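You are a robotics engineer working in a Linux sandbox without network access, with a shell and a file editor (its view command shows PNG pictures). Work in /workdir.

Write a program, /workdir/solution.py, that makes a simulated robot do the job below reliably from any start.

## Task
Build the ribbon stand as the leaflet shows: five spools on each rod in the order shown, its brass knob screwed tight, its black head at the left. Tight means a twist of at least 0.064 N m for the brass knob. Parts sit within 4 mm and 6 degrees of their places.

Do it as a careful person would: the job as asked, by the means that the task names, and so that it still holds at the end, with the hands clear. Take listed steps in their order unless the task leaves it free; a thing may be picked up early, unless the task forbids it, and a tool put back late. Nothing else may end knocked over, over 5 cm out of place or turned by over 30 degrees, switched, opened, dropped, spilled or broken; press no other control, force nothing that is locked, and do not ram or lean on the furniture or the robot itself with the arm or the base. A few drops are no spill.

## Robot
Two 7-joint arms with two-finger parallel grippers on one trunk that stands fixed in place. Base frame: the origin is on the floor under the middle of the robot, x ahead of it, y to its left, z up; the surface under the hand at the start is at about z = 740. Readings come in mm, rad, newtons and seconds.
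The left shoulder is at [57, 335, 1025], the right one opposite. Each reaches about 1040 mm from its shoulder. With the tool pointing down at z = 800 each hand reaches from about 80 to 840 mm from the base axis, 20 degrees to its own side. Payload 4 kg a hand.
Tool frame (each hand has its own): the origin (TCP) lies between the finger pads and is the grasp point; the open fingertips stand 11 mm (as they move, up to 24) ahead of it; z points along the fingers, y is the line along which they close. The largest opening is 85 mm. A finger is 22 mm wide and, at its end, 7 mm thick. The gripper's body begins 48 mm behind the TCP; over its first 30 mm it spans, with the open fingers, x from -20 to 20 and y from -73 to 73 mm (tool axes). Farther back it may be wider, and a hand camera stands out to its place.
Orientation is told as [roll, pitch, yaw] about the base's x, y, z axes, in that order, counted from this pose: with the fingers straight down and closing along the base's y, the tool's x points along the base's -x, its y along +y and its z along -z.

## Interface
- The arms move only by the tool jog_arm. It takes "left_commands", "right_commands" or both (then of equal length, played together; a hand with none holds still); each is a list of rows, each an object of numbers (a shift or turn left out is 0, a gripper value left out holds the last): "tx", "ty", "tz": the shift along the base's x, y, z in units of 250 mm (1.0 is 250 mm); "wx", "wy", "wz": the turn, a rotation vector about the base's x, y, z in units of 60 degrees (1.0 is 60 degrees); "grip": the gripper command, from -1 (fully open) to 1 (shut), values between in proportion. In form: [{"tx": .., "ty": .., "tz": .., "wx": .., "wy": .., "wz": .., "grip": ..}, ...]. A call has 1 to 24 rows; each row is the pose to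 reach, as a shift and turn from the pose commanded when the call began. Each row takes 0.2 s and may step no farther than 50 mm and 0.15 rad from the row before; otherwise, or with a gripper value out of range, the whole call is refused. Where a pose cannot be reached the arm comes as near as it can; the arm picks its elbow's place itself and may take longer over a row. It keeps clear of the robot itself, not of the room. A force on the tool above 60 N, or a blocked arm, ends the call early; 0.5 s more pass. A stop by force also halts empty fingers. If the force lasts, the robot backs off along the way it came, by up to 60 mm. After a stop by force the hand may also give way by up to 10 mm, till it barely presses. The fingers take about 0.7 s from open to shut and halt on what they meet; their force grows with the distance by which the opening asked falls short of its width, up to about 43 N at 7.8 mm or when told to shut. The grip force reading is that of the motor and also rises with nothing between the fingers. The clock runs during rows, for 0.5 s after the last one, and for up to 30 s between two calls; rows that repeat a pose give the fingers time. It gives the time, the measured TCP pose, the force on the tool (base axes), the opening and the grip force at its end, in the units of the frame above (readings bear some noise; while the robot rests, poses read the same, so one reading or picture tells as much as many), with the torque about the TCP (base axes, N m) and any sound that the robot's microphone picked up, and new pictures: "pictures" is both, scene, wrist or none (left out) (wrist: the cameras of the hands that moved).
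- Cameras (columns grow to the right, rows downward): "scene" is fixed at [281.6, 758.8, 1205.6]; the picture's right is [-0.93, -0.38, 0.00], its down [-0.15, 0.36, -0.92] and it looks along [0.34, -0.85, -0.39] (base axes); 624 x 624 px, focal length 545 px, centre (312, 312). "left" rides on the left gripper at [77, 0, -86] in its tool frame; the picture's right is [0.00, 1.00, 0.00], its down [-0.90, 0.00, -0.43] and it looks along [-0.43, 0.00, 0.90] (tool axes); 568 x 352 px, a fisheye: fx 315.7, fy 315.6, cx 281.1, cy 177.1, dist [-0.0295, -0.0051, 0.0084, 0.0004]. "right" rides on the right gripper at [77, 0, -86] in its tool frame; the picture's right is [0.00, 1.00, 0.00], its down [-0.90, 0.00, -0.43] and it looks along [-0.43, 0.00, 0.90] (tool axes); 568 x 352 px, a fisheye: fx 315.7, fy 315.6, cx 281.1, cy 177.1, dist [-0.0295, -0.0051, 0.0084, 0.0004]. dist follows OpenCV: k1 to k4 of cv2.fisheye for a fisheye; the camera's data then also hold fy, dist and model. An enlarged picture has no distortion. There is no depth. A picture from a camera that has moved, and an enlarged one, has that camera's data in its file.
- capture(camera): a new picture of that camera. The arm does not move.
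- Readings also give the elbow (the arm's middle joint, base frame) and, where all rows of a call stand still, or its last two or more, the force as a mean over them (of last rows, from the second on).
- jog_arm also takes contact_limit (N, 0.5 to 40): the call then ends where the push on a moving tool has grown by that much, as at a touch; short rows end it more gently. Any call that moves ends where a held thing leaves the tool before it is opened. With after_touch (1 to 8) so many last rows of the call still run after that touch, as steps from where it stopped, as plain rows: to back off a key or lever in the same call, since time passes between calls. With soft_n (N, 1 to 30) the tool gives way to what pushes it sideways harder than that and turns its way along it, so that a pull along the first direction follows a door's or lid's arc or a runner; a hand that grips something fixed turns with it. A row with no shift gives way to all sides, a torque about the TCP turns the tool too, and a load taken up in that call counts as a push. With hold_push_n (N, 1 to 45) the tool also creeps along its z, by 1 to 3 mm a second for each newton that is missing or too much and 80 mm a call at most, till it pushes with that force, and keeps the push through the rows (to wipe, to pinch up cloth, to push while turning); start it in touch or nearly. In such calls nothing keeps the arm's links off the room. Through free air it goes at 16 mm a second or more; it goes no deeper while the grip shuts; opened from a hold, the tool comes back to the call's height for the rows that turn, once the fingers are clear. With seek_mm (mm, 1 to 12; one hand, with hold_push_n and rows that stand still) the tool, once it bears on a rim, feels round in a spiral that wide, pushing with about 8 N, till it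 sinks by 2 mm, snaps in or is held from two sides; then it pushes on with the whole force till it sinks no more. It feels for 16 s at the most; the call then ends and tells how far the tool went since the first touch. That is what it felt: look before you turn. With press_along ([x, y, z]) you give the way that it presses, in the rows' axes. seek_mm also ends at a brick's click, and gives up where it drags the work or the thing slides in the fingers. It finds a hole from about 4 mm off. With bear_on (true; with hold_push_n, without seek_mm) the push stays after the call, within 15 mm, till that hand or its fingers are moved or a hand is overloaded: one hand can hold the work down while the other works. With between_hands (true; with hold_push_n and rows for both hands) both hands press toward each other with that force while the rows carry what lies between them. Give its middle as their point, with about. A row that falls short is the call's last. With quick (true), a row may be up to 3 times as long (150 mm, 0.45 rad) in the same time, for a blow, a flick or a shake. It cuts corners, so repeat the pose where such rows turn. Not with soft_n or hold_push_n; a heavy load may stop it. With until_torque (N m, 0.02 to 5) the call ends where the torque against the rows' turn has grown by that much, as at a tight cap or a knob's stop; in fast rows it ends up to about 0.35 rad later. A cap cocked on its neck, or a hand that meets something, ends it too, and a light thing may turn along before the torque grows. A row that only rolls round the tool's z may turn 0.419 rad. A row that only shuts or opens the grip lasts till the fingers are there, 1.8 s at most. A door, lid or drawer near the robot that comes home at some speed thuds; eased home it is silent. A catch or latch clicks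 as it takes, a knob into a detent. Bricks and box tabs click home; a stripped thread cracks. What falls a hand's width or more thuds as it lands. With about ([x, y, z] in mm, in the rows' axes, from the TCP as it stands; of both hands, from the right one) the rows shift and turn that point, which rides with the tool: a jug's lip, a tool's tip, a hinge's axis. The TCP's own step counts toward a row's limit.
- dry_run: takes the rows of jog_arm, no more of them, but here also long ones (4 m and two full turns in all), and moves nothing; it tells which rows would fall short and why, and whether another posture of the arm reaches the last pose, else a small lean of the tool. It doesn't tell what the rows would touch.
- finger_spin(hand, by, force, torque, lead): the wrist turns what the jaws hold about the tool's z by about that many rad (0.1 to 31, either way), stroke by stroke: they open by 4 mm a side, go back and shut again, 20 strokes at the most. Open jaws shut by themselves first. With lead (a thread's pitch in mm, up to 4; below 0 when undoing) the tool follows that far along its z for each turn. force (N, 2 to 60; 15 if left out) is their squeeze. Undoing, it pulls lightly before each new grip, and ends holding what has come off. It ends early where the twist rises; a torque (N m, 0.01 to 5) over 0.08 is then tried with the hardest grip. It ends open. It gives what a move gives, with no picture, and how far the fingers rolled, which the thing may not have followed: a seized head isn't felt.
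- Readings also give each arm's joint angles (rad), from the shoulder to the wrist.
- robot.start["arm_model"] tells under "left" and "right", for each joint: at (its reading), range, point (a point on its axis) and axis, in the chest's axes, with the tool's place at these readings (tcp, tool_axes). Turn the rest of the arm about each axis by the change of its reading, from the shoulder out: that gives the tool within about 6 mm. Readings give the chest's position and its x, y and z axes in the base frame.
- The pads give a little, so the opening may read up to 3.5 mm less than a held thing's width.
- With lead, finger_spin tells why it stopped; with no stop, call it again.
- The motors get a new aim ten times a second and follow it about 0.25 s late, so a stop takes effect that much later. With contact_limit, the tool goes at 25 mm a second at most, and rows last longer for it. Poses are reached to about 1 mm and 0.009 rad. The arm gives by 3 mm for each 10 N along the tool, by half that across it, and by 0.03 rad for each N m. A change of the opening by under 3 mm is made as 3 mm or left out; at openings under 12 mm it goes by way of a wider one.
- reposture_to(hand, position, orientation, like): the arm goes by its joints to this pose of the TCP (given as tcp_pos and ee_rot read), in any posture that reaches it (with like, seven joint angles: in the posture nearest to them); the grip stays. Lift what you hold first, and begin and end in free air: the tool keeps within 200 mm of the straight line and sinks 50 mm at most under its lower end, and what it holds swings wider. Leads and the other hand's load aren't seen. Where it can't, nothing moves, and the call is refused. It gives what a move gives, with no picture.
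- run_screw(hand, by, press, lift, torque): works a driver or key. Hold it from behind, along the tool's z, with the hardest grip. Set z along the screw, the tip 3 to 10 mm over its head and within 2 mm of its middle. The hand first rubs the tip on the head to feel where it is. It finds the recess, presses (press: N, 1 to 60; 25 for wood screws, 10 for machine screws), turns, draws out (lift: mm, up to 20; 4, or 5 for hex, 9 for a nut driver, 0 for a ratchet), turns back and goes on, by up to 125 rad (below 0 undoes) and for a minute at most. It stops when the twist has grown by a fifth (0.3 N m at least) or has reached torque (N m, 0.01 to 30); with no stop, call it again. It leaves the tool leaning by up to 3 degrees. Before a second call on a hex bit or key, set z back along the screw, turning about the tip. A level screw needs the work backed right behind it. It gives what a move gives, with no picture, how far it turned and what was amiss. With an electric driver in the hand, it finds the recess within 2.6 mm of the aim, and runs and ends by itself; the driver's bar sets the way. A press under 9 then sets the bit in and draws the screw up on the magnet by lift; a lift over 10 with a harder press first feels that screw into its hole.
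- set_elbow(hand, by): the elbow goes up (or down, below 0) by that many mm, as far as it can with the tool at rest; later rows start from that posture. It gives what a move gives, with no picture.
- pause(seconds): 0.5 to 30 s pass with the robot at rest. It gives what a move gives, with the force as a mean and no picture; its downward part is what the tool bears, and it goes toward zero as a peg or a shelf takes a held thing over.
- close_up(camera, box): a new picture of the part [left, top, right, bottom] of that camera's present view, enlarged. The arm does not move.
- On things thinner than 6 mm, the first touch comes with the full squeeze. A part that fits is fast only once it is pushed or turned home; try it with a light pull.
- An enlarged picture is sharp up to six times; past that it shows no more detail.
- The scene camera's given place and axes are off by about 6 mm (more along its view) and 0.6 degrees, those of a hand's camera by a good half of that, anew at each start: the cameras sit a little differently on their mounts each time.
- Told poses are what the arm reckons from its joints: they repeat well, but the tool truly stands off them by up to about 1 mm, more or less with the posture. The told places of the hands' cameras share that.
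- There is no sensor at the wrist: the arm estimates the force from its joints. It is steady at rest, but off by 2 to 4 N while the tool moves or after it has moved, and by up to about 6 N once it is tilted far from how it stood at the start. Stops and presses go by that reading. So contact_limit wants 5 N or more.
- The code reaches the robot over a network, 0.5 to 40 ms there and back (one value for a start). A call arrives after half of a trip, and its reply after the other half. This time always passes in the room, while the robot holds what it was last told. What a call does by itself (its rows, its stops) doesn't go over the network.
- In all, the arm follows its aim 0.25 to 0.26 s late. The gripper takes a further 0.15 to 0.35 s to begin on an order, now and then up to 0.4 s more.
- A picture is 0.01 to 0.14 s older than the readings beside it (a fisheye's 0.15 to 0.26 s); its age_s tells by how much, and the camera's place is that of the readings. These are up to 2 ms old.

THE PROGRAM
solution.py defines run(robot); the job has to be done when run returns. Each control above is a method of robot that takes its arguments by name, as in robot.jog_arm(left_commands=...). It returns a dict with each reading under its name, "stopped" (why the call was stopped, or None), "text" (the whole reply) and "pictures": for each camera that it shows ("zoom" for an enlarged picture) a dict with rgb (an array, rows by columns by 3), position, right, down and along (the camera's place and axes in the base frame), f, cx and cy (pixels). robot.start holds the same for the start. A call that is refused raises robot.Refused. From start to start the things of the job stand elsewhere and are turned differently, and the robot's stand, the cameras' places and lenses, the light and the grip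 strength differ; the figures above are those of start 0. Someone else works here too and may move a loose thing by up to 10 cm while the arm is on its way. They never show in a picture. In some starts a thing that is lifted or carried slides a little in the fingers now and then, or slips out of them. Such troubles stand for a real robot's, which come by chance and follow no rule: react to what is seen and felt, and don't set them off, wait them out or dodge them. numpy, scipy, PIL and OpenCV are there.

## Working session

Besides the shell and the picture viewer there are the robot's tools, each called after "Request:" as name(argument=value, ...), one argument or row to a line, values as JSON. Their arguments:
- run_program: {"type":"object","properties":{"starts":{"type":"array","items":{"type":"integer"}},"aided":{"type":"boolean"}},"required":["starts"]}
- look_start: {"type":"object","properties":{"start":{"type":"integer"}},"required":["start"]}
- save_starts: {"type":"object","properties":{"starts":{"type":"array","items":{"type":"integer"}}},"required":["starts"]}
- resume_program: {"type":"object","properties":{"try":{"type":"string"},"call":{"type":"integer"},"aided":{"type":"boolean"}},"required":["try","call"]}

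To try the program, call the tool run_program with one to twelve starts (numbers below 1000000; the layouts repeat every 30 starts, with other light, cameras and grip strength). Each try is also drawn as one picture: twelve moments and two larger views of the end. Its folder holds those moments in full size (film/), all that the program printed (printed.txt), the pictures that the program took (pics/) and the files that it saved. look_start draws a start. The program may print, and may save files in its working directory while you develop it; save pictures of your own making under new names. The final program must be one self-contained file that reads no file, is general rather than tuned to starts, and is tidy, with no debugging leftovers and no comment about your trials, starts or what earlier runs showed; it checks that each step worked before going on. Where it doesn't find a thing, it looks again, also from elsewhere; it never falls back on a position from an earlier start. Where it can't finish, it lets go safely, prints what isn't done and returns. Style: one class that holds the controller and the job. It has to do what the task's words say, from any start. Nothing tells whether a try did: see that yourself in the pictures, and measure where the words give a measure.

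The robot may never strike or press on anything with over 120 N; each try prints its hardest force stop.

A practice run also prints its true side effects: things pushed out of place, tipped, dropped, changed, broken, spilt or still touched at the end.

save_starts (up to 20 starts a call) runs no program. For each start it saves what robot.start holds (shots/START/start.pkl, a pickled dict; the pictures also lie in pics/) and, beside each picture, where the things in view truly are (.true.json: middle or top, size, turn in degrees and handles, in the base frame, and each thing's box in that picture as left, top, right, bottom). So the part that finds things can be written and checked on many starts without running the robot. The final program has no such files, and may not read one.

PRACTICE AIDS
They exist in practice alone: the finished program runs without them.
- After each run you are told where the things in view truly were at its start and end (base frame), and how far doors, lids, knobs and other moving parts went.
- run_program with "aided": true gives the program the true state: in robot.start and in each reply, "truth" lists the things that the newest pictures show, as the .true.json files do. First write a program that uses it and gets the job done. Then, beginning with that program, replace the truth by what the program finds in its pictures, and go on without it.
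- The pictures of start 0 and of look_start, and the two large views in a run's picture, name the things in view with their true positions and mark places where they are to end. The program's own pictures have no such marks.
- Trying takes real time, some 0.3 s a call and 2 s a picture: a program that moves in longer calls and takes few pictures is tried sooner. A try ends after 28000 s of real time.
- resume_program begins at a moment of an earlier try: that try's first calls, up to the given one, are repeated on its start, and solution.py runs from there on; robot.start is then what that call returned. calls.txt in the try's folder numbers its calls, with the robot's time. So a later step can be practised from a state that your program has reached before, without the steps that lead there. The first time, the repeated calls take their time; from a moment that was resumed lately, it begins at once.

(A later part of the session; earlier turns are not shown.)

View /workdir/v/a.png

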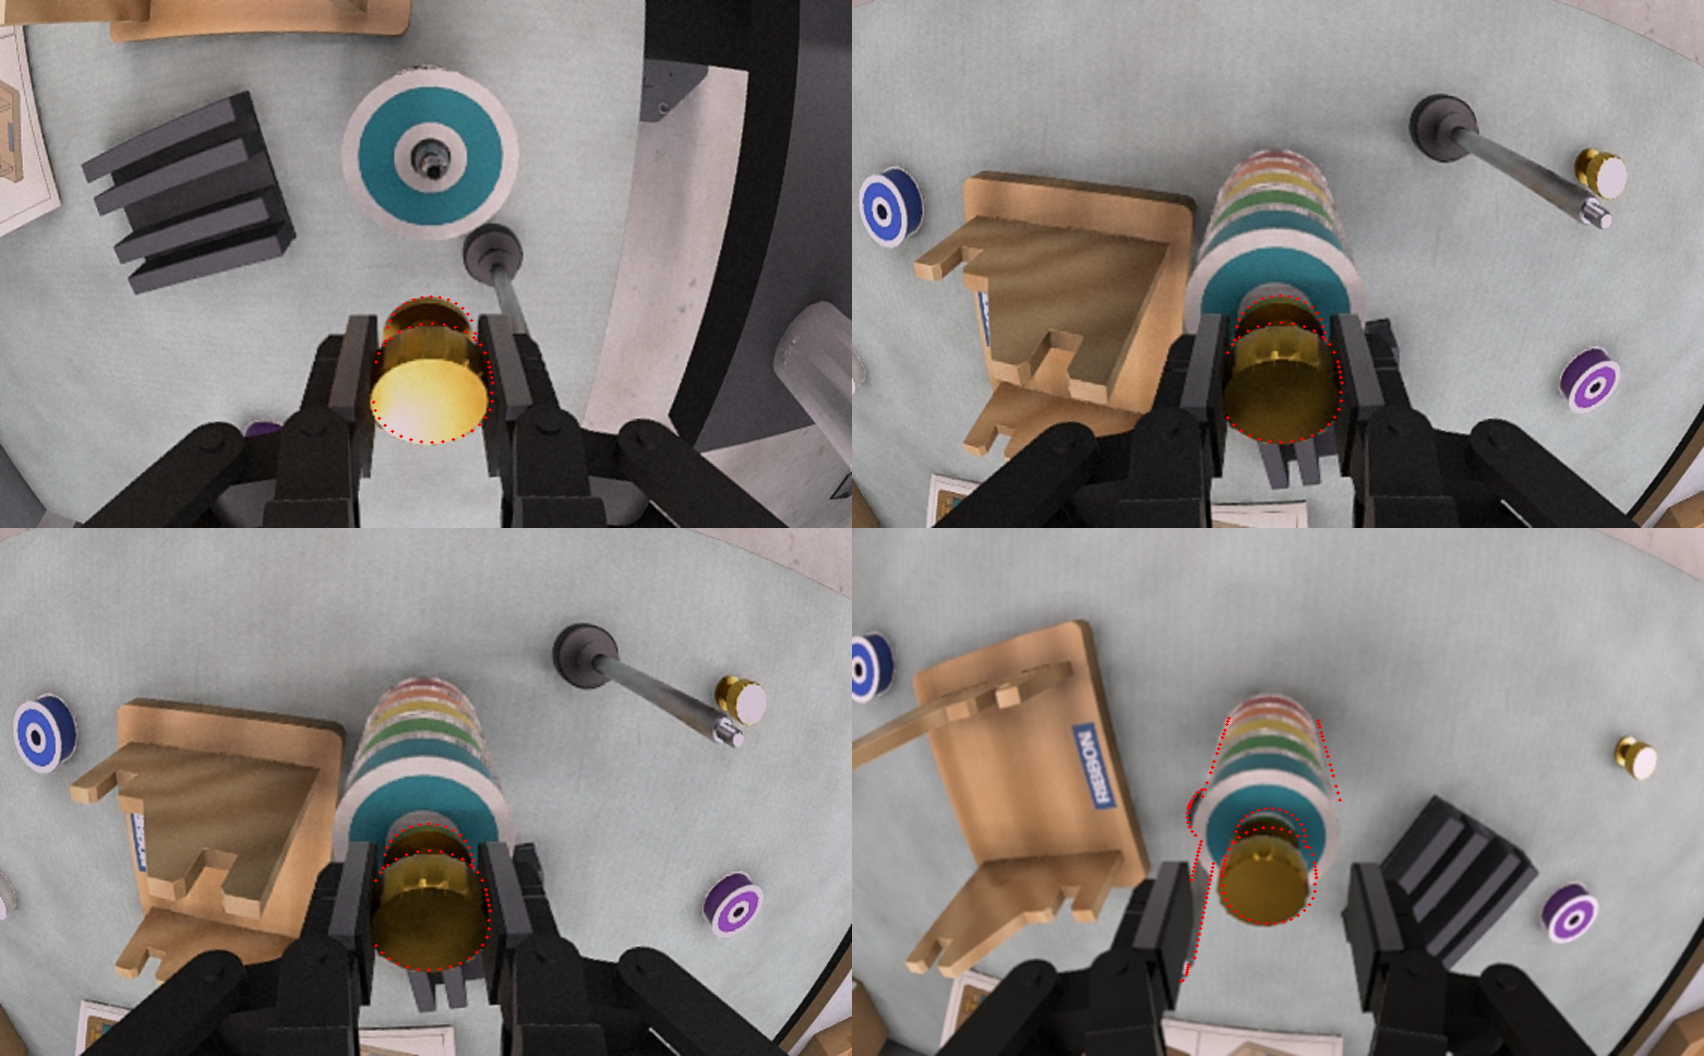

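```bash
cd /workdir && ls && wc -l src/* && cat src/00_head.py src/10_eyes.py
```

```text
build.py
core.py
dev.py
e1.py
e10.py
e11.py
e12.py
e13.py
e2.py
e3.py
e4.py
e5.py
e6.py
e7.py
e8.py
e9.py
ed.py
kin0.py
leaflets.pkl
lg.py
lib0.py
mont.py
off.py
pics
plotl.py
qs.py
rect.py
runs
s1.py
shots
shp.py
solution.py
src
src_v1
src_v2
src_v3
start0
t.py
t1.py
t10.py
t11.py
t12.py
t13.py
t14.py
t15.py
t16.py
t17.py
t18.py
t19.py
t2.py
t20.py
t21.py
t3.py
t4.py
t5.py
t6.py
t7.py
t8.py
t9.py
truth.py
tv.sh
tw.sh
twin.py
v
  441 src/00_head.py
  151 src/10_eyes.py
  125 src/12_find.py
  166 src/15_arms.py
   76 src/20_plan.py
  414 src/30_job.py
 1373 total
"""Builds the ribbon stand of the leaflet: two panels, two rods with five spools each, two knobs.

Lengths are in mm and poses are 4 x 4 matrices in the robot's base frame. A round part has its
origin in the middle of its underside and z along its axis. The base has its origin in the middle
of its top, x to the right and y to the rear; a panel has the same axes, with its origin between
the shoulders that rest on the base.
"""
from functools import lru_cache
from itertools import product
from types import SimpleNamespace

import cv2
import numpy as np
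from scipy.ndimage import map_coordinates
from scipy.optimize import least_squares
from scipy.spatial.transform import Rotation

TABLE = 740.0
BENCH = ((330, 930), (-680, 620))
UP = np.array([0.0, 0.0, 1.0])
SIDE = {"left": 1, "right": -1}
UPPER_ARM, FOREARM, HAND = 421.0, 314.0, 310.0

# The leaflet: for each rod its name, the height and depth of its notches, and its spools from the head on.
ROWS = [("front rod", (-40, 51), ("red", "orange", "yellow", "green", "teal")),
        ("rear rod", (40, 106), ("black", "blue", "purple", "pink", "white"))]

# Colours of the ribbons, as multiples of the mat's red, green and blue.
RIBBONS = {
    "red": (1.22, 0.42, 0.45), "orange": (1.34, 0.86, 0.54), "yellow": (1.32, 1.18, 0.56),
    "green": (0.54, 0.94, 0.53), "teal": (0.39, 0.88, 0.95), "black": (0.41, 0.39, 0.41),
    "blue": (0.46, 0.57, 1.12), "purple": (0.82, 0.46, 1.02), "pink": (1.32, 0.97, 1.15),
    "white": (1.33, 1.28, 1.35),
}


# ---- Poses

def pose(p=(0, 0, 0), turn=(0, 0, 0)):
    T = np.eye(4)
    T[:3, :3], T[:3, 3] = Rotation.from_rotvec(turn).as_matrix(), p
    return T


def yawed(x, y, z, yaw):
    return pose((x, y, z), (0, 0, yaw))


def aimed(p, tilt, bearing=0.0):
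    """The tool at p, pointing down and tilted by so many degrees toward the bearing, where its camera is."""
    return yawed(*p, bearing) @ pose(turn=(0, -np.radians(tilt), 0)) @ pose(turn=(np.pi, 0, 0))


def raised(T, height):
    return pose(height * UP) @ T


def drawn_back(T, distance):
    return T @ pose(-distance * UP)


def shifted(T, frame, step):
    """T after a shift and turn, given as six numbers in the axes of a frame."""
    return frame @ pose(step[:3], step[3:]) @ inverse(frame) @ T


def apply(T, points):
    return np.asarray(points, float) @ np.swapaxes(T[..., :3, :3], -1, -2) + (
        T[:3, 3] if T.ndim == 2 else T[..., None, :3, 3])


def inverse(T):
    return np.linalg.inv(T)


def turn_between(A, B):
    return Rotation.from_matrix(B[:3, :3] @ A[:3, :3].T).as_rotvec()


def length(v):
    return np.linalg.norm(v, axis=-1)


def apart(A, B):
    return length(A[..., :3, 3] - B[..., :3, 3])


def unit(v):
    return v / np.maximum(length(v), 1e-9)[..., None]


def heading(v):
    return np.arctan2(v[..., 1], v[..., 0])


def wrap(angle):
    return (angle + np.pi) % (2 * np.pi) - np.pi


def straight(A, B, pitch=40.0):
    """Poses on the straight way from A to B, without A."""
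    turn = turn_between(A, B)
    count = int(max(apart(A, B) / pitch, length(turn) / 0.13)) + 1
    return [pose(A[:3, 3] + s * (B - A)[:3, 3], s * turn) @ pose(-A[:3, 3]) @ A
            for s in np.arange(1, count + 1) / count]


# ---- The arm with its elbow up, for places of the wrist that are counted from the shoulder

def forearm(wrist):
    """The forearm's axes: z along it, x down and y to the left."""
    reach = length(wrist)
    slope = np.arccos(wrist[..., 2] / reach) + np.arccos(
        np.clip((FOREARM ** 2 + reach ** 2 - UPPER_ARM ** 2) / (2 * FOREARM * reach), -1, 1))
    angles = np.stack([heading(wrist), slope], -1)
    return Rotation.from_euler("ZY", angles.reshape(-1, 2)).as_matrix().reshape(*wrist.shape, 3)


def wrist_joints(wrist, tools):
    """The swing, the bend and the twist of the wrist for these tool poses."""
    M = np.swapaxes(forearm(wrist), -1, -2) @ tools[..., :3, :3]
    return np.stack([heading(M[..., 2]), np.arccos(np.clip(M[..., 2, 2], -1, 1)), -heading(M[..., 2, :])], -1)


def within_reach(wrist):
    """The wrist's place, shifted level so that the arm is neither stretched out nor has its elbow over the shoulder."""
    radius, z = length(wrist[..., :2])[..., None], wrist[..., 2:]
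    near = np.maximum(330, 100 + np.sqrt(np.maximum(FOREARM ** 2 - (408 - z) ** 2, 0)))
    far = np.sqrt(np.maximum(724 ** 2 - z ** 2, 1))
    return np.concatenate([wrist[..., :2] * np.clip(radius, near, far) / radius, z], -1)


# ---- Shapes
# A solid is (pose, half sizes, round). An edge sample is (point, tangent, two directions that have to face
# the camera for it to show, by how much); a flank sample is (point on a cylinder's axis, axis, a radius).

def circle(radius, count=24):
    a = np.arange(count) * 2 * np.pi / count
    return radius * np.c_[np.cos(a), np.sin(a), 0 * a]


def rings(radii, z):
    return np.concatenate([circle(r, 16) + z * UP for r in radii])


def grid(xs, ys, zs=0.0):
    return np.stack(np.meshgrid(xs, ys, zs, indexing="ij"), -1).reshape(-1, 3).astype(float)


def box(xs, ys, zs):
    span = np.array([xs, ys, zs], float)
    return pose(span.mean(1)), np.ptp(span, axis=1) / 2, False


def drum(radius, low, high):
    return box((-radius, radius), (-radius, radius), (low, high))[:2] + (True,)


def placed(T, solids):
    return [(T @ P, half, is_round) for P, half, is_round in solids]


def gap(solids, points, beyond=30.0):
    """Distance from each point to the nearest solid, below zero inside it, and no more than beyond."""
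    flat = points.reshape(-1, 3)
    least = np.full(len(flat), beyond)
    x, y, z = np.ascontiguousarray(flat.T)
    for T, half, is_round in solids:
        mid, span = T[:3, 3], np.abs(T[:3, :3]) @ half + beyond
        near = np.flatnonzero(z < mid[2] + span[2])
        near = near[(np.abs(x[near] - mid[0]) < span[0]) & (np.abs(y[near] - mid[1]) < span[1])]
        if len(near):
            q = np.abs((flat[near] - mid) @ T[:3, :3])
            q = np.c_[length(q[:, :2]), q[:, 2]] - half[1:] if is_round else q - half
            least[near] = np.minimum(least[near], length(np.maximum(q, 0)) + np.minimum(q.max(1), 0))
    return least.reshape(points.shape[:-1])


def skin(solids, pitch=11.0):
    """Points all over the surface of these solids."""
    points = []
    for T, half, is_round in solids:
        lattice = grid(*[np.linspace(-1, 1, int(2 * h / pitch) + 2) for h in half])
        lattice = lattice[np.abs(lattice).max(1) == 1]
        if is_round:
            lattice[:, :2] = unit(lattice[:, :2]) * np.abs(lattice[:, :2]).max(1, keepdims=True)
        points.append(apply(T, lattice * half))
    return np.concatenate(points)


def edge(points, tangents, first, second, margin=0.0):
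    return np.stack(np.broadcast_arrays(points, tangents, first, second, margin * UP), 1)


def ring(radius, z, face, side=0, count=32):
    """A circle seen from above (face 1) or below (-1): its near side (1), its far side (-1) or all of it."""
    out = circle(1, count)
    return edge(radius * out + z * UP, np.cross(UP, out), face * UP, side * out if side else face * UP, 0.2 * (not side))


def rim(radius, z, face, count=32):
    """The end of a cylinder, where it forms the outline."""
    return np.concatenate([ring(radius, z, face, -1, count), ring(radius, z, -face, 1, count)])


def line(a, b, first, second=None, pitch=4.0, inset=1.5):
    """A straight marking on a face, or the corner between two faces, given by their normals."""
    a, b = np.array(a, float), np.array(b, float)
    along = np.linspace(inset, length(b - a) - inset, max(2, int(length(b - a) / pitch)))
    looks = [(first, first, 0.2)] if second is None else [(first, -second), (-first, second), (first, second, 0.35)]
    return np.concatenate([edge(a + along[:, None] * unit(b - a), unit(b - a), *look) for look in looks])


def rectangle(x, y, half_x, half_y, z=0.0, face=1, wall=False, inset=1.5):
    corners = np.array([(1, -1, 0), (1, 1, 0), (-1, 1, 0), (-1, -1, 0)]) * (half_x, half_y, 0) + (x, y, z)
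    return np.concatenate([line(a, b, face * UP, np.cross(unit(b - a), UP) if wall else None, inset=inset)
                           for a, b in zip(corners, np.roll(corners, -1, 0))])


def shape(solids, edges=(), flanks=()):
    return SimpleNamespace(
        solids=solids, edges=np.concatenate([np.zeros((0, 5, 3)), *edges]),
        flanks=np.reshape([[z * UP, UP, (radius, 0, 0)] for radius, low, high, pitch in flanks
                           for z in np.arange(low, high, pitch)], (-1, 3, 3)))


def part(kind, name, T, *parts):
    """A thing of the job: its pose (None while it is missing), where it may be then, and what is mounted on it."""
    return SimpleNamespace(kind=kind, name=name, T=T, guesses=[], parts=list(parts))


def capped(thing):
    return any(mounted.kind == "knob" for mounted in thing.parts)


def shape_of(thing):
    """A thing's shape, with all that is mounted on it. Under a knob the spools have play, so their edges don't count."""
    own = SHAPES["white spool" if thing.name == "white" else thing.kind]
    whole = SimpleNamespace(**vars(own))
    for mounted in thing.parts:
        inner = shape_of(mounted)
        whole.solids = whole.solids + placed(mounted.T, inner.solids)
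        for name in ("flanks",) if mounted.kind == "spool" and capped(thing) else ("edges", "flanks"):
            samples = getattr(inner, name) @ mounted.T[:3, :3].T
            samples[:, 0] += mounted.T[:3, 3]
            setattr(whole, name, np.concatenate([getattr(whole, name), samples]))
    return whole


def panel_shape():
    right = np.array([1.0, 0, 0])
    corners = np.array([(0, y, z) for y, z in (
        (-64, 0), (-64, 69), (-50.5, 69), (-47.5, 65), (-47.5, 44), (-32.5, 44), (-32.5, 65), (-29.5, 69),
        (-13.5, 69), (18, 123), (29.5, 123), (32.5, 119), (32.5, 99), (47.5, 99), (47.5, 119), (50.5, 123),
        (64, 123), (64, 0))])
    normals = np.cross(right, unit(np.diff(corners, axis=0)))
    faces = [line(a + 4.5 * s * right, b + 4.5 * s * right, s * right, n)
             for a, b, n in zip(corners, corners[1:], normals) for s in (-1, 1)]
    across = [line(c - 4.5 * right, c + 4.5 * right, m, n, pitch=1.5)
              for c, m, n in zip(corners[1:], normals, normals[1:])]
    blocks = [box((-4.5, 4.5), ys, zs) for ys, zs in (
        ((-64, 64), (0, 44)), ((-64, -48.5), (0, 69)), ((-31.5, 64), (0, 69)), ((18, 64), (0, 99)),
        ((18, 31.5), (0, 123)), ((48.5, 64), (0, 123)), ((-48, 48), (-16, 0)))]
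    slope = pose((0, 14.3, 89), (-0.528, 0, 0)), np.array([4.5, 14, 31]), False
< truncated lines 359-417 >
... - low) / (high - low), 0, 1)


def trait(name, colours):
    red, blue = colours[..., 0], colours[..., 2]
    warmth = (red - blue) / (red + blue + 0.1)
    if name == "light":
        return np.minimum(colours.min(-1), 1.4)
    if name.endswith("thing"):
        grey = colours.mean(-1)
        return np.max([ramp(np.ptp(colours, axis=-1) / (grey + 0.05), 0.035, 0.07), ramp(grey, 1.15, 1.3),
                       ramp(grey, 0.7, 0.5)], axis=0)
    if name == "dark":
        return ramp(colours.max(-1), 0.8, 0.6) * ramp(np.abs(warmth), 0.2, 0.1)
    if name == "brass":
        return np.maximum(ramp(warmth, 0.04, 0.12), ramp(colours.min(-1), 1.15, 1.25))
    return ramp(warmth, -0.05, -0.2) if name == "blue" else ramp(warmth, 0.05, 0.13)


def on_panel(points, xs=(0,)):
    return np.array([(x, y, z + 22) for x in xs for y, z in points], float)


PANEL_WOOD = [(56, 116), (24, 116), (58, 92), (38, 92), (10, 92), (-22, 62), (-56, 62), (0, 62), (30, 62), (58, 62)]
PANEL_AIR = [(-12, 92), (-35, 92), (-58, 92), (0, 116), (-25, 116), (-56, 116), (74, 116), (74, 62), (-74, 62)]

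# How each part can lie: its pose over the table, whether its yaw shows, the least score of a find, and the
# marks that it is found by, as (trait, weight, points over the table).
LIES = {
    "base": [(pose(18 * UP), True, 0.9, [
        ("wood", 1, np.r_[grid([-84, -45, 0, 45, 84], [-40, 0, 35, 66], 18), grid([-84, -50, 50, 84], [-66], 18)]),
        ("wood", -0.7, np.r_[grid([-106, 106], [-60, -20, 20, 60], 18), grid([-80, -30, 30, 80], [-86, 86], 18)]),
        ("dark", 0.3, grid([-67, 67], [-38, 10, 25, 40], 18)),
        ("blue", 0.6, grid([-26, -13, 0, 13, 26], [-62], 18))])],
    "panel": [(pose(22 * UP), True, 0.7, [
        ("solid wood", 1, on_panel(PANEL_WOOD)), ("solid wood", -0.5, on_panel(PANEL_WOOD, (-16, 16))),
        ("solid wood", -0.5, on_panel(PANEL_AIR)), ("dark", 0.8, grid([-13, 13], [-50, -25, 0, 25, 50], 30)),
        ("dark", -0.4, grid([-13, 13], [-72, 72], 30))])],
    "spool": [(pose(), False, 0.4, [("light", 1, rings([8.3], 22)), ("light", -1, rings([0, 2.5], 22)),
                                    ("light", 0.5, rings([24], 22)), ("light", -0.5, rings([31], 22))])],
    "rod": [(pose(), False, 0.35, [("dark", 1, rings([11, 16], 10)), ("dark", -1, rings([24, 29], 10))])],
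    "knob": [(pose(), False, 0.45, [("brass", 1, rings([4, 10], 28)), ("brass", -1, rings([22, 27], 28))])],
    "leaflet": [(pose((74, 0, 131), (0, -np.pi / 3, 0)), True, 0.3, [
        ("thing", weight, np.concatenate([grid([0.58 * z - ahead], ys, z) for z in (20, 60)]))
        for weight, ahead, ys in ((1, 0, range(-190, 191, 20)), (-0.5, 0, (-240, -225, 225, 240)),
                                  (-0.5, 25, range(-190, 191, 20)))])],
}


# ---- Grasps

def grasp(tool, width, opening, run_in, cost=0.0):
    """The tool's pose on a part, the width that it grips, its opening before and the length of its approach."""
    return SimpleNamespace(tool=tool, width=width, opening=opening, run_in=run_in, cost=cost)


GRASPS = {
    "spool": [grasp(aimed((-4, 0, 25), 42), 53, 72, 55)],
    "knob": [grasp(aimed((0, 0, 27), 0), 27.5, 45, 45)],
    "panel": [grasp(aimed((0, 15, 91), tilt, np.pi / 2), 9, 30, 60, abs(tilt - 10) / 100)
              for tilt in range(-30, 51, 10)],
    "rod": [grasp(aimed((0, 0, 164), 0), 6, 30, 30), grasp(aimed((-8, 0, 166), 30), 6, 30, 30)],
    "loaded rod": [grasp(aimed((-4, 0, 90), tilt), 53, 72, 55, abs(tilt - 70) / 100) for tilt in (60, 70, 80, 88)],
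    "base": [grasp(aimed((x, 25 - s * tilt / 4, 19 + tilt / 10), tilt, s * np.pi / 2), 23, 30, 40)
             for x in (-85.3, 85.3) for s in (-1, 1) for tilt in (0, 20)],
}

# The poses, in a part's own frame, in which it looks the same.
SPINS = np.array([yawed(0, 0, 0, np.radians(a)) for a in range(0, 360, 10)])
TURNS = {"spool": np.r_[SPINS, pose(22 * UP, (np.pi, 0, 0)) @ SPINS], "knob": SPINS, "rod": SPINS,
         "panel": SPINS[:1], "base": SPINS[:1]}

# Tool poses from which a hand camera has a good view of the origin.
LOOKOUTS = np.r_[SPINS @ aimed((-20, 0, 230), 10), SPINS @ aimed((-130, 0, 230), 40)]
CAMERA = np.array([[77.0, 0, -86]])
PARKED = {hand: aimed((450, 570 * side, TABLE + 280), 10) for hand, side in SIDE.items()}


class RibbonStand:
    """The controller of both arms and their cameras, and the job."""

    class Setback(Exception):
        """A step didn't go as it should."""

    def __init__(self, robot):
        self.robot = robot
        self.reading = robot.start
        chest = pose(robot.start["chest position"])
        chest[:3, :3] = np.transpose(robot.start["chest axes"])
        self.shoulder = {hand: apply(chest, (60, 335 * side, 0)) for hand, side in SIDE.items()}
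        self.mount = {hand: pose() for hand in SIDE}
        self.mat = {}
        names = [("base", "base"), *[(kind, kind) for kind in ("panel", "rod", "knob")] * 2,
                 *[("spool", colour) for colour in RIBBONS]]
        self.things = [part(kind, name, None) for kind, name in names]
        self.base = self.things[0]
        self.fixtures = []
        self.hand = "left"
        self.held = None

    def tool(self, hand):
        T = pose(self.reading[hand + "_tcp_pos"])
        T[:3, :3] = Rotation.from_euler("xyz", self.reading[hand + "_ee_rot"]).as_matrix() * (-1, 1, -1)
        return T

    def joints(self, hand):
        return self.reading[hand + "_joint angles"]

    def opening(self, hand):
        return self.reading[hand + "_width"]

    def standing(self):
        """The things whose places are known and which aren't in a hand."""
        return [thing for thing in self.things if thing.T is not None and not (self.held and thing is self.held.thing)]

    def solids(self, *left_out):
        """All that is known to stand on the table."""
        things = [thing for thing in self.things if thing.T is not None and not any(thing is t for t in left_out)]
        return self.fixtures + [solid for thing in things for solid in placed(thing.T, shape_of(thing).solids)]

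    # ---- Cameras

    def view(self, hand):
        """A hand camera's newest picture, with the fingers in front of it and its colours relative to the mat."""
        picture = self.reading["pictures"][hand]
        told = pose(picture["position"])
        told[:3, :3] = np.transpose([picture["right"], picture["down"], picture["along"]])
        view = SimpleNamespace(hand=hand, told=told, lens=picture, rgb=picture["rgb"].astype(np.float32),
                               tool=self.tool(hand), fingers=placed(self.tool(hand), hand_solids(self.opening(hand))[5:]))
        view.blind = np.zeros(view.rgb.shape[:2], np.uint8)
        load = self.held.thing if self.held and hand == self.hand else None
        for T, half, _ in view.fingers + (placed(load.T, shape_of(load).solids) if load else []):
            corners = apply(T, grid(*[(-h - 1, h + 1) for h in half]))
            cv2.fillConvexPoly(view.blind, cv2.convexHull(self.project(view, corners).astype(np.int32)), 1)
        seen = self.sample(view, grid(np.arange(350, 850, 8), np.arange(-560, 520, 8), TABLE))
        seen = seen[np.isfinite(seen[:, 0])]
        if hand in self.mat:
            seen = seen[np.abs(unit(seen) - unit(self.mat[hand])).max(1) < 0.03]
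        mat = np.median(seen, axis=0) if len(seen) > 20 else self.mat.get(hand, np.full(3, 170.0))
        self.mat.setdefault(hand, mat)
        view.rgb /= mat.astype(np.float32)
        return view

    def camera(self, view):
        return view.told @ self.mount[view.hand]

    def project(self, view, points):
        T, lens = self.camera(view), view.lens
        v = (points - T[:3, 3]) @ T[:3, :3]
        r = np.maximum(length(v[..., :2]), 1e-6)
        angle = np.minimum(np.arctan2(r, v[..., 2]), 1.4)
        spread = angle * np.polyval([*lens["dist"][::-1], 1], angle ** 2)
        return v[..., :2] * (spread / r)[..., None] * (lens["f"], lens["fy"]) + (lens["cx"] - 0.5, lens["cy"] - 0.5)

    @staticmethod
    def in_frame(view, pixels):
        return ((pixels > 2) & (pixels < np.array(view.blind.shape[::-1]) - 3)).all(-1)

    def sample(self, view, points):
        """The colours seen toward these points, NaN where the picture doesn't show them."""
        pixels = self.project(view, points)
        seen = self.in_frame(view, pixels)
        seen[seen] = view.blind[tuple(np.rint(pixels[seen]).astype(int).T[::-1])] == 0
        colours = np.full(points.shape, np.nan, np.float32)
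        colours[seen] = self.colours(view, pixels[seen])
        return colours

    @staticmethod
    def colours(view, pixels):
        at = np.moveaxis(pixels[..., ::-1], -1, 0)
        return np.stack([map_coordinates(view.rgb[..., c], at, order=1, mode="nearest") for c in range(3)], -1)

    # ---- Fitting a part's edges to pictures

    def visible_edges(self, view, form, T, others):
        """Points and tangents, in the part's frame, of the outlines and markings that this view shows."""
        eye = apply(inverse(T), self.camera(view)[:3, 3])
        facing = np.einsum("nij,nj->in", form.edges[:, 2:4], unit(eye - form.edges[:, 0]))
        shows = facing.min(0) > length(form.edges[:, 4])
        centre, axis, radius = form.flanks[:, 0], form.flanks[:, 1], length(form.flanks[:, 2])[:, None]
        aside = unit(np.cross(axis, eye - centre))
        away = np.cross(aside, axis)
        sine = np.minimum(radius / ((eye - centre) * away).sum(1, keepdims=True), 1)
        edges = np.concatenate([form.edges[shows, :2]] + [
            np.stack([centre + radius * (sine * away + s * np.sqrt(1 - sine ** 2) * aside), axis], 1) for s in (-1, 1)])
        sight = unit(eye - edges[:, 0])
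        keep = (np.abs((edges[:, 1] * sight).sum(1)) < 0.985) & self.in_frame(view, self.project(view, apply(T, edges[:, 0])))
        edges, sight = edges[keep], sight[keep]
        steps = np.minimum(np.r_[2:40:2, 40:260:4], length(eye - edges[:, 0])[:, None] - 25)
        rays = edges[:, None, 0] + sight[:, None] * steps[..., None]
        keep = gap(form.solids, rays, 2.0).min(1) > -0.5
        keep &= gap(list(others) + view.fingers * bool(form.solids), apply(T, rays), 2.0).min(1) > 0.5
        return edges[keep]

    def combs(self, models, T, frame, steps, reach):
        """For each edge sample: the contrast on a line across it, how each step moves it there, its pixels per mm."""
        contrast, slope, scale = [], [], []
        for view, model in models:
            points = model[:, 0]
            pixels = self.project(view, apply(T, points))
            along = unit(self.project(view, apply(T, points + 0.1 * model[:, 1])) - pixels)
            normal = along[:, ::-1] * (1, -1)
            comb = pixels[:, None] + np.arange(-reach - 0.75, reach + 0.8, 0.5)[:, None] * normal[:, None]
            colours = sum(self.colours(view, comb + s * along[:, None]) for s in (-0.6, 0.6)) / 2
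            contrast.append(length(colours[:, 3:] - colours[:, :-3]))
            moved = self.project(view, apply(np.array([shifted(T, frame, 0.01 * step) for step in steps]), points))
            slope.append(100 * ((moved - pixels) * normal).sum(2).T)
            scale.append(view.lens["f"] / length(apply(T, points) - view.told[:3, 3]))
        return np.concatenate(contrast), np.concatenate(slope), np.concatenate(scale)

    @staticmethod
    def best_shift(contrast, slope, span):
        """Coarse search, over the three freedoms that show most, for the shift that meets the strongest edges."""
        moves = np.abs(slope).mean(0) * span
        tries = np.zeros((1, slope.shape[1]))
        for k in np.argsort(-moves)[:3]:
            count = int(min(moves[k] * 1.5, 7))
            values = span * np.arange(-count, count + 1) / max(count, 1)
            tries = (tries[:, None] + values[:, None] * np.eye(slope.shape[1])[k]).reshape(-1, slope.shape[1])
        wide = 2 * int(moves.max() / 7) + 1
        contrast = cv2.blur(cv2.dilate(np.minimum(contrast, 0.35), np.ones((1, wide), np.uint8)), (3, 1))
        at = np.rint(2 * tries @ slope.T).astype(int) + contrast.shape[1] // 2
        inside = np.clip(at, 0, contrast.shape[1] - 1)
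        met = contrast[np.arange(len(slope)), inside] * (at == inside)
        return tries[np.argmax(met.mean(1) * (1 - 0.03 * (tries ** 2).sum(1)))]

    def fit(self, views, form, T, slack, others=(), frame=None):
        """Moves a shape till its edges lie on those of the pictures.

        slack tells how far off the pose may be, in mm and rad along and about the axes of the frame, which are
        level if none is given. Returns the pose and the share of its visible edges that were found, which is NaN
        if too few are in view.
        """
        if frame is None:
            frame = pose(apply(T, np.mean(form.edges[:, 0], axis=0)))
        steps = np.diag(slack)[np.flatnonzero(slack)]
        start, x = T, np.zeros(len(steps))
        for stage, (span, reach) in enumerate(((1, 40), (0.25, 12), (0, 3), (0, 2), (0, 2))):
            if stage in (0, 2):
                models = [(view, self.visible_edges(view, form, T, others)) for view in views]
                models = [(view, model) for view, model in models if len(model) > 10]
            if not models:
                return start, np.nan
            contrast, slope, scale = self.combs(models, T, frame, steps, reach)
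            if span:
                x = x + self.best_shift(contrast, slope, span)
            else:
                peak = contrast[:, 1:-1].argmax(1) + 1
                before, top, after = (contrast[np.arange(len(peak)), peak + k] for k in (-1, 0, 1))
                found = (top >= before) & (top >= after) & (top > 0.07)
                miss = peak / 2 - reach + 0.25 * (before - after) / np.minimum(before - 2 * top + after, -1e-6) * found
                allowed, change = np.maximum(1 if len(views) == 1 else 1.4, 0.5 * scale), 0 * x
                for width in (2.0, 1.0, 0.6, 0.6):
                    weight = found * np.minimum(top / 0.2, 1) / (1 + ((miss - slope @ change) / allowed / width) ** 2) ** 2
                    weighted = slope.T * weight / allowed ** 2
                    change = np.linalg.solve(weighted @ slope + np.eye(len(x)), weighted @ miss - x)
                x = x + change
            T = shifted(start, frame, x @ steps)
        return T, np.mean(found & (np.abs(miss - slope @ change) < allowed))

    def locate(self, views, thing, T, reach=7):
        """Fits a thing that rests near this pose. Its height is known, so a fitted one only takes up camera errors."""
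        turns = thing.kind in ("base", "panel") or abs(T[2, 2]) < 0.9
        fitted, share = self.fit(views, shape_of(thing), T, (reach, reach, 1, 0, 0, 0.009 * reach * turns),
                                 self.solids(thing))
        return raised(fitted, T[2, 3] - fitted[2, 3]), share

    @staticmethod
    def best(fits):
        return max(fits, key=lambda fit: np.nan_to_num(fit[1]))
```

```bash
cd /workdir && cat src/12_find.py
```

```text
    # ---- Finding the parts

    def candidates(self, views, lie, area, count):
        """The poses in this area (x range, y range) that best meet the marks of a part that lies so."""
        rest, has_yaw, least, marks = lie
        cell = 3.0 if has_yaw else 2.0
        half = int(max(length(points[:, :2]).max() for _, _, points in marks) / cell) + 2
        xs, ys = (np.arange(low - half * cell, high + half * cell, cell) for low, high in area)
        layers = {}
        for z in {z for _, _, points in marks for z in points[:, 2]}:
            colours = np.array([self.sample(view, grid(xs, ys, TABLE + z)) for view in views])
            seen = np.isfinite(colours[..., 0])
            for name in {name for name, _, points in marks if z in points[:, 2]}:
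                shown = trait(name, colours)
                fused = (np.where(seen, shown, 1).min(0) if name.startswith("solid")
                         else np.nansum(shown, axis=0) / np.maximum(seen.sum(0), 1))
                fused = np.where(seen.any(0), fused, 1.0 if name == "light" else 0.3)
                layers[name, z] = fused.reshape(len(xs), len(ys)).astype(np.float32)
        yaws = np.radians(np.arange(0, 360, 5)) if has_yaw else [0.0]
        scores = np.zeros((len(yaws), len(xs), len(ys)), np.float32)
        for score, yaw in zip(scores, yaws):
            kernels = {key: np.zeros((2 * half + 1, 2 * half + 1), np.float32) for key in layers}
            for name, weight, points in marks:
                cells = np.rint(apply(yawed(0, 0, 0, yaw), points)[:, :2] / cell).astype(int) + half
                for (i, j), z in zip(cells, points[:, 2]):
                    kernels[name, z][i, j] += weight / len(points)
            score += sum(cv2.filter2D(layers[key], -1, kernels[key]) for key in layers)
        best = np.pad(scores.max(0)[half:-half, half:-half], half)
        found = []
        while len(found) < count and best.max() > least:
            i, j = np.unravel_index(best.argmax(), best.shape)
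            found.append(yawed(xs[i], ys[j], TABLE, yaws[scores[:, i, j].argmax()]) @ rest)
            cv2.circle(best, (int(j), int(i)), int(24 / cell), 0, -1)
        return found

    def ribbon(self, views, T):
        """The name of the colour that a spool's upper face shows, or None if it doesn't look like a spool."""
        names, shades = list(RIBBONS), np.array(list(RIBBONS.values()))
        ring, rims = (np.concatenate([self.sample(view, apply(T, rings(radii, 22))) for view in views])
                      for radii in ([14, 18], [8.4, 24]))
        ring, rims = ring[np.isfinite(ring[:, 0])], rims[np.isfinite(rims[:, 0])]
        if min(len(ring), len(rims)) < 10:
            return None
        ring, rims = np.median(ring, axis=0), np.median(rims, axis=0)
        if rims.min() < 0.75 or rims.min() < 0.72 * rims.max():
            return None
        misses = 3 * length(unit(shades) - unit(ring)) + 0.5 * np.abs(shades.mean(1) / 1.3 - ring.mean() / rims.mean())
        return names[misses.argmin()]

    def calibrate(self, views):
        """Finds how the hand cameras sit on their mounts: from spools and slots in several views, and the fingers."""
        sights, marks, far, near = [], [], [], []
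        for view in views:
            for T in self.candidates([view], LIES["spool"][0], BENCH, 12):
                T, share = self.fit([view], SHAPES["spool"], T, (3, 3, 0, 0, 0, 0))
                if share > 0.7 and self.ribbon([view], T):
                    sights.append((view, apply(T, 22 * UP), 22))
        for T in self.candidates(views, LIES["base"][0], BENCH, 1):
            for view in views:
                seen, share = self.fit([view], SHAPES["base"], T, (8, 8, 4, 0, 0, 0.06))
                slots = apply(seen, [(x, y, 0) for x, y, _ in SLOTS])
                if share > 0.6:
                    sights += [(view, slot, 18) for slot in slots[np.isfinite(self.sample(view, slots)[:, 0])]]
        for view, point, height in sights:
            same = [k for k, mark in enumerate(marks) if length(mark - point) < 20]
            if not same:
                marks.append(np.r_[point[:2], TABLE + height])
            far.append((view, same[0] if same else len(marks) - 1, self.project(view, point)))
        marks = np.reshape(marks, (-1, 3))

        def misses(x):
            self.mount = {hand: pose(3 * v[:3], 0.006 * v[3:]) for hand, v in zip(SIDE, np.split(x[:12], 2))}
            points = marks + np.c_[x[12:].reshape(-1, 2), np.zeros(len(marks))]
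            return np.concatenate([x[:12]] + [2 * (self.project(view, points[k]) - pixel) for view, k, pixel in far]
                                  + [2 * (self.project(view, pads) - pixels).ravel() for view, pads, pixels in near])

        x = least_squares(misses, np.zeros(12 + 2 * len(marks)), loss="soft_l1").x
        misses(x)
        pads = grid([0], [-43, 43], [-20, 8])
        for view in views:
            T, share = self.fit([view], SHAPES["fingers"], view.tool, (3, 3, 3, 0, 0, 0), frame=view.tool)
            if share > 0.85:
                near.append((view, apply(view.tool, pads), self.project(view, apply(T, pads))))
        misses(least_squares(misses, x, loss="soft_l1").x)

    def find_leaflet(self, views):
        """Notes where the leaflet leans behind the parts, so that the hands keep off it."""
        fits = [self.fit(views, SHAPES["leaflet"], T, (18, 18, 0, 0, 0, 0.06), frame=pose(apply(T, (-148, 0, 0))))
                for T in self.candidates(views, LIES["leaflet"][0], ((650, 1000), (-350, 350)), 8) if T[0, 0] > 0]
        if fits:
            self.fixtures += placed(self.best(fits)[0], SHAPES["leaflet"].solids)

    @staticmethod
    def lies(thing):
        """How a thing may lie. A rod that stands with parts on it is known by the topmost of them."""
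        if thing.kind == "rod" and thing.parts:
            top = thing.parts[-1]
            _, _, least, marks = LIES[top.kind][0]
            return [(pose(), False, 0.7 * least, [(name, weight, apply(top.T, at)) for name, weight, at in marks])]
        return [(rest, has_yaw, least * (0.5 if thing.parts else 1), marks) for rest, has_yaw, least, marks in LIES[thing.kind]]

    def missing(self):
        return [thing for thing in self.things if thing.T is None]

    def lose(self, thing, *guesses):
        thing.guesses, thing.T = [*guesses, thing.T], None

    def detect(self, views):
        """Gives each missing thing the pose at which these views show it best, if they do."""
        finds, spots = [], {}
        for thing in self.missing() if views else ():
            key = thing.kind, len(thing.parts)
            if key not in spots:
                count = 6 + 10 * (thing.kind in ("spool", "knob"))
                spots[key] = [T for lie in self.lies(thing) for T in self.candidates(views, lie, BENCH, count)]
            for T in thing.guesses + spots[key]:
                if thing.kind != "spool" or self.ribbon(views, T) == thing.name:
                    slack = 6, 6, 0, 0, 0, 0.1 * (thing.kind in ("base", "panel"))
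                    T, share = self.fit(views, shape_of(thing), T, slack, self.solids())
                    if share > (0.35 if thing.kind == "spool" else 0.5):
                        finds.append((share, thing, T))
        for _, thing, T in sorted(finds, key=lambda find: -find[0]):
            if thing.T is None and all(apart(other.T, T) > 20 for other in self.standing()):
                thing.T = T
```

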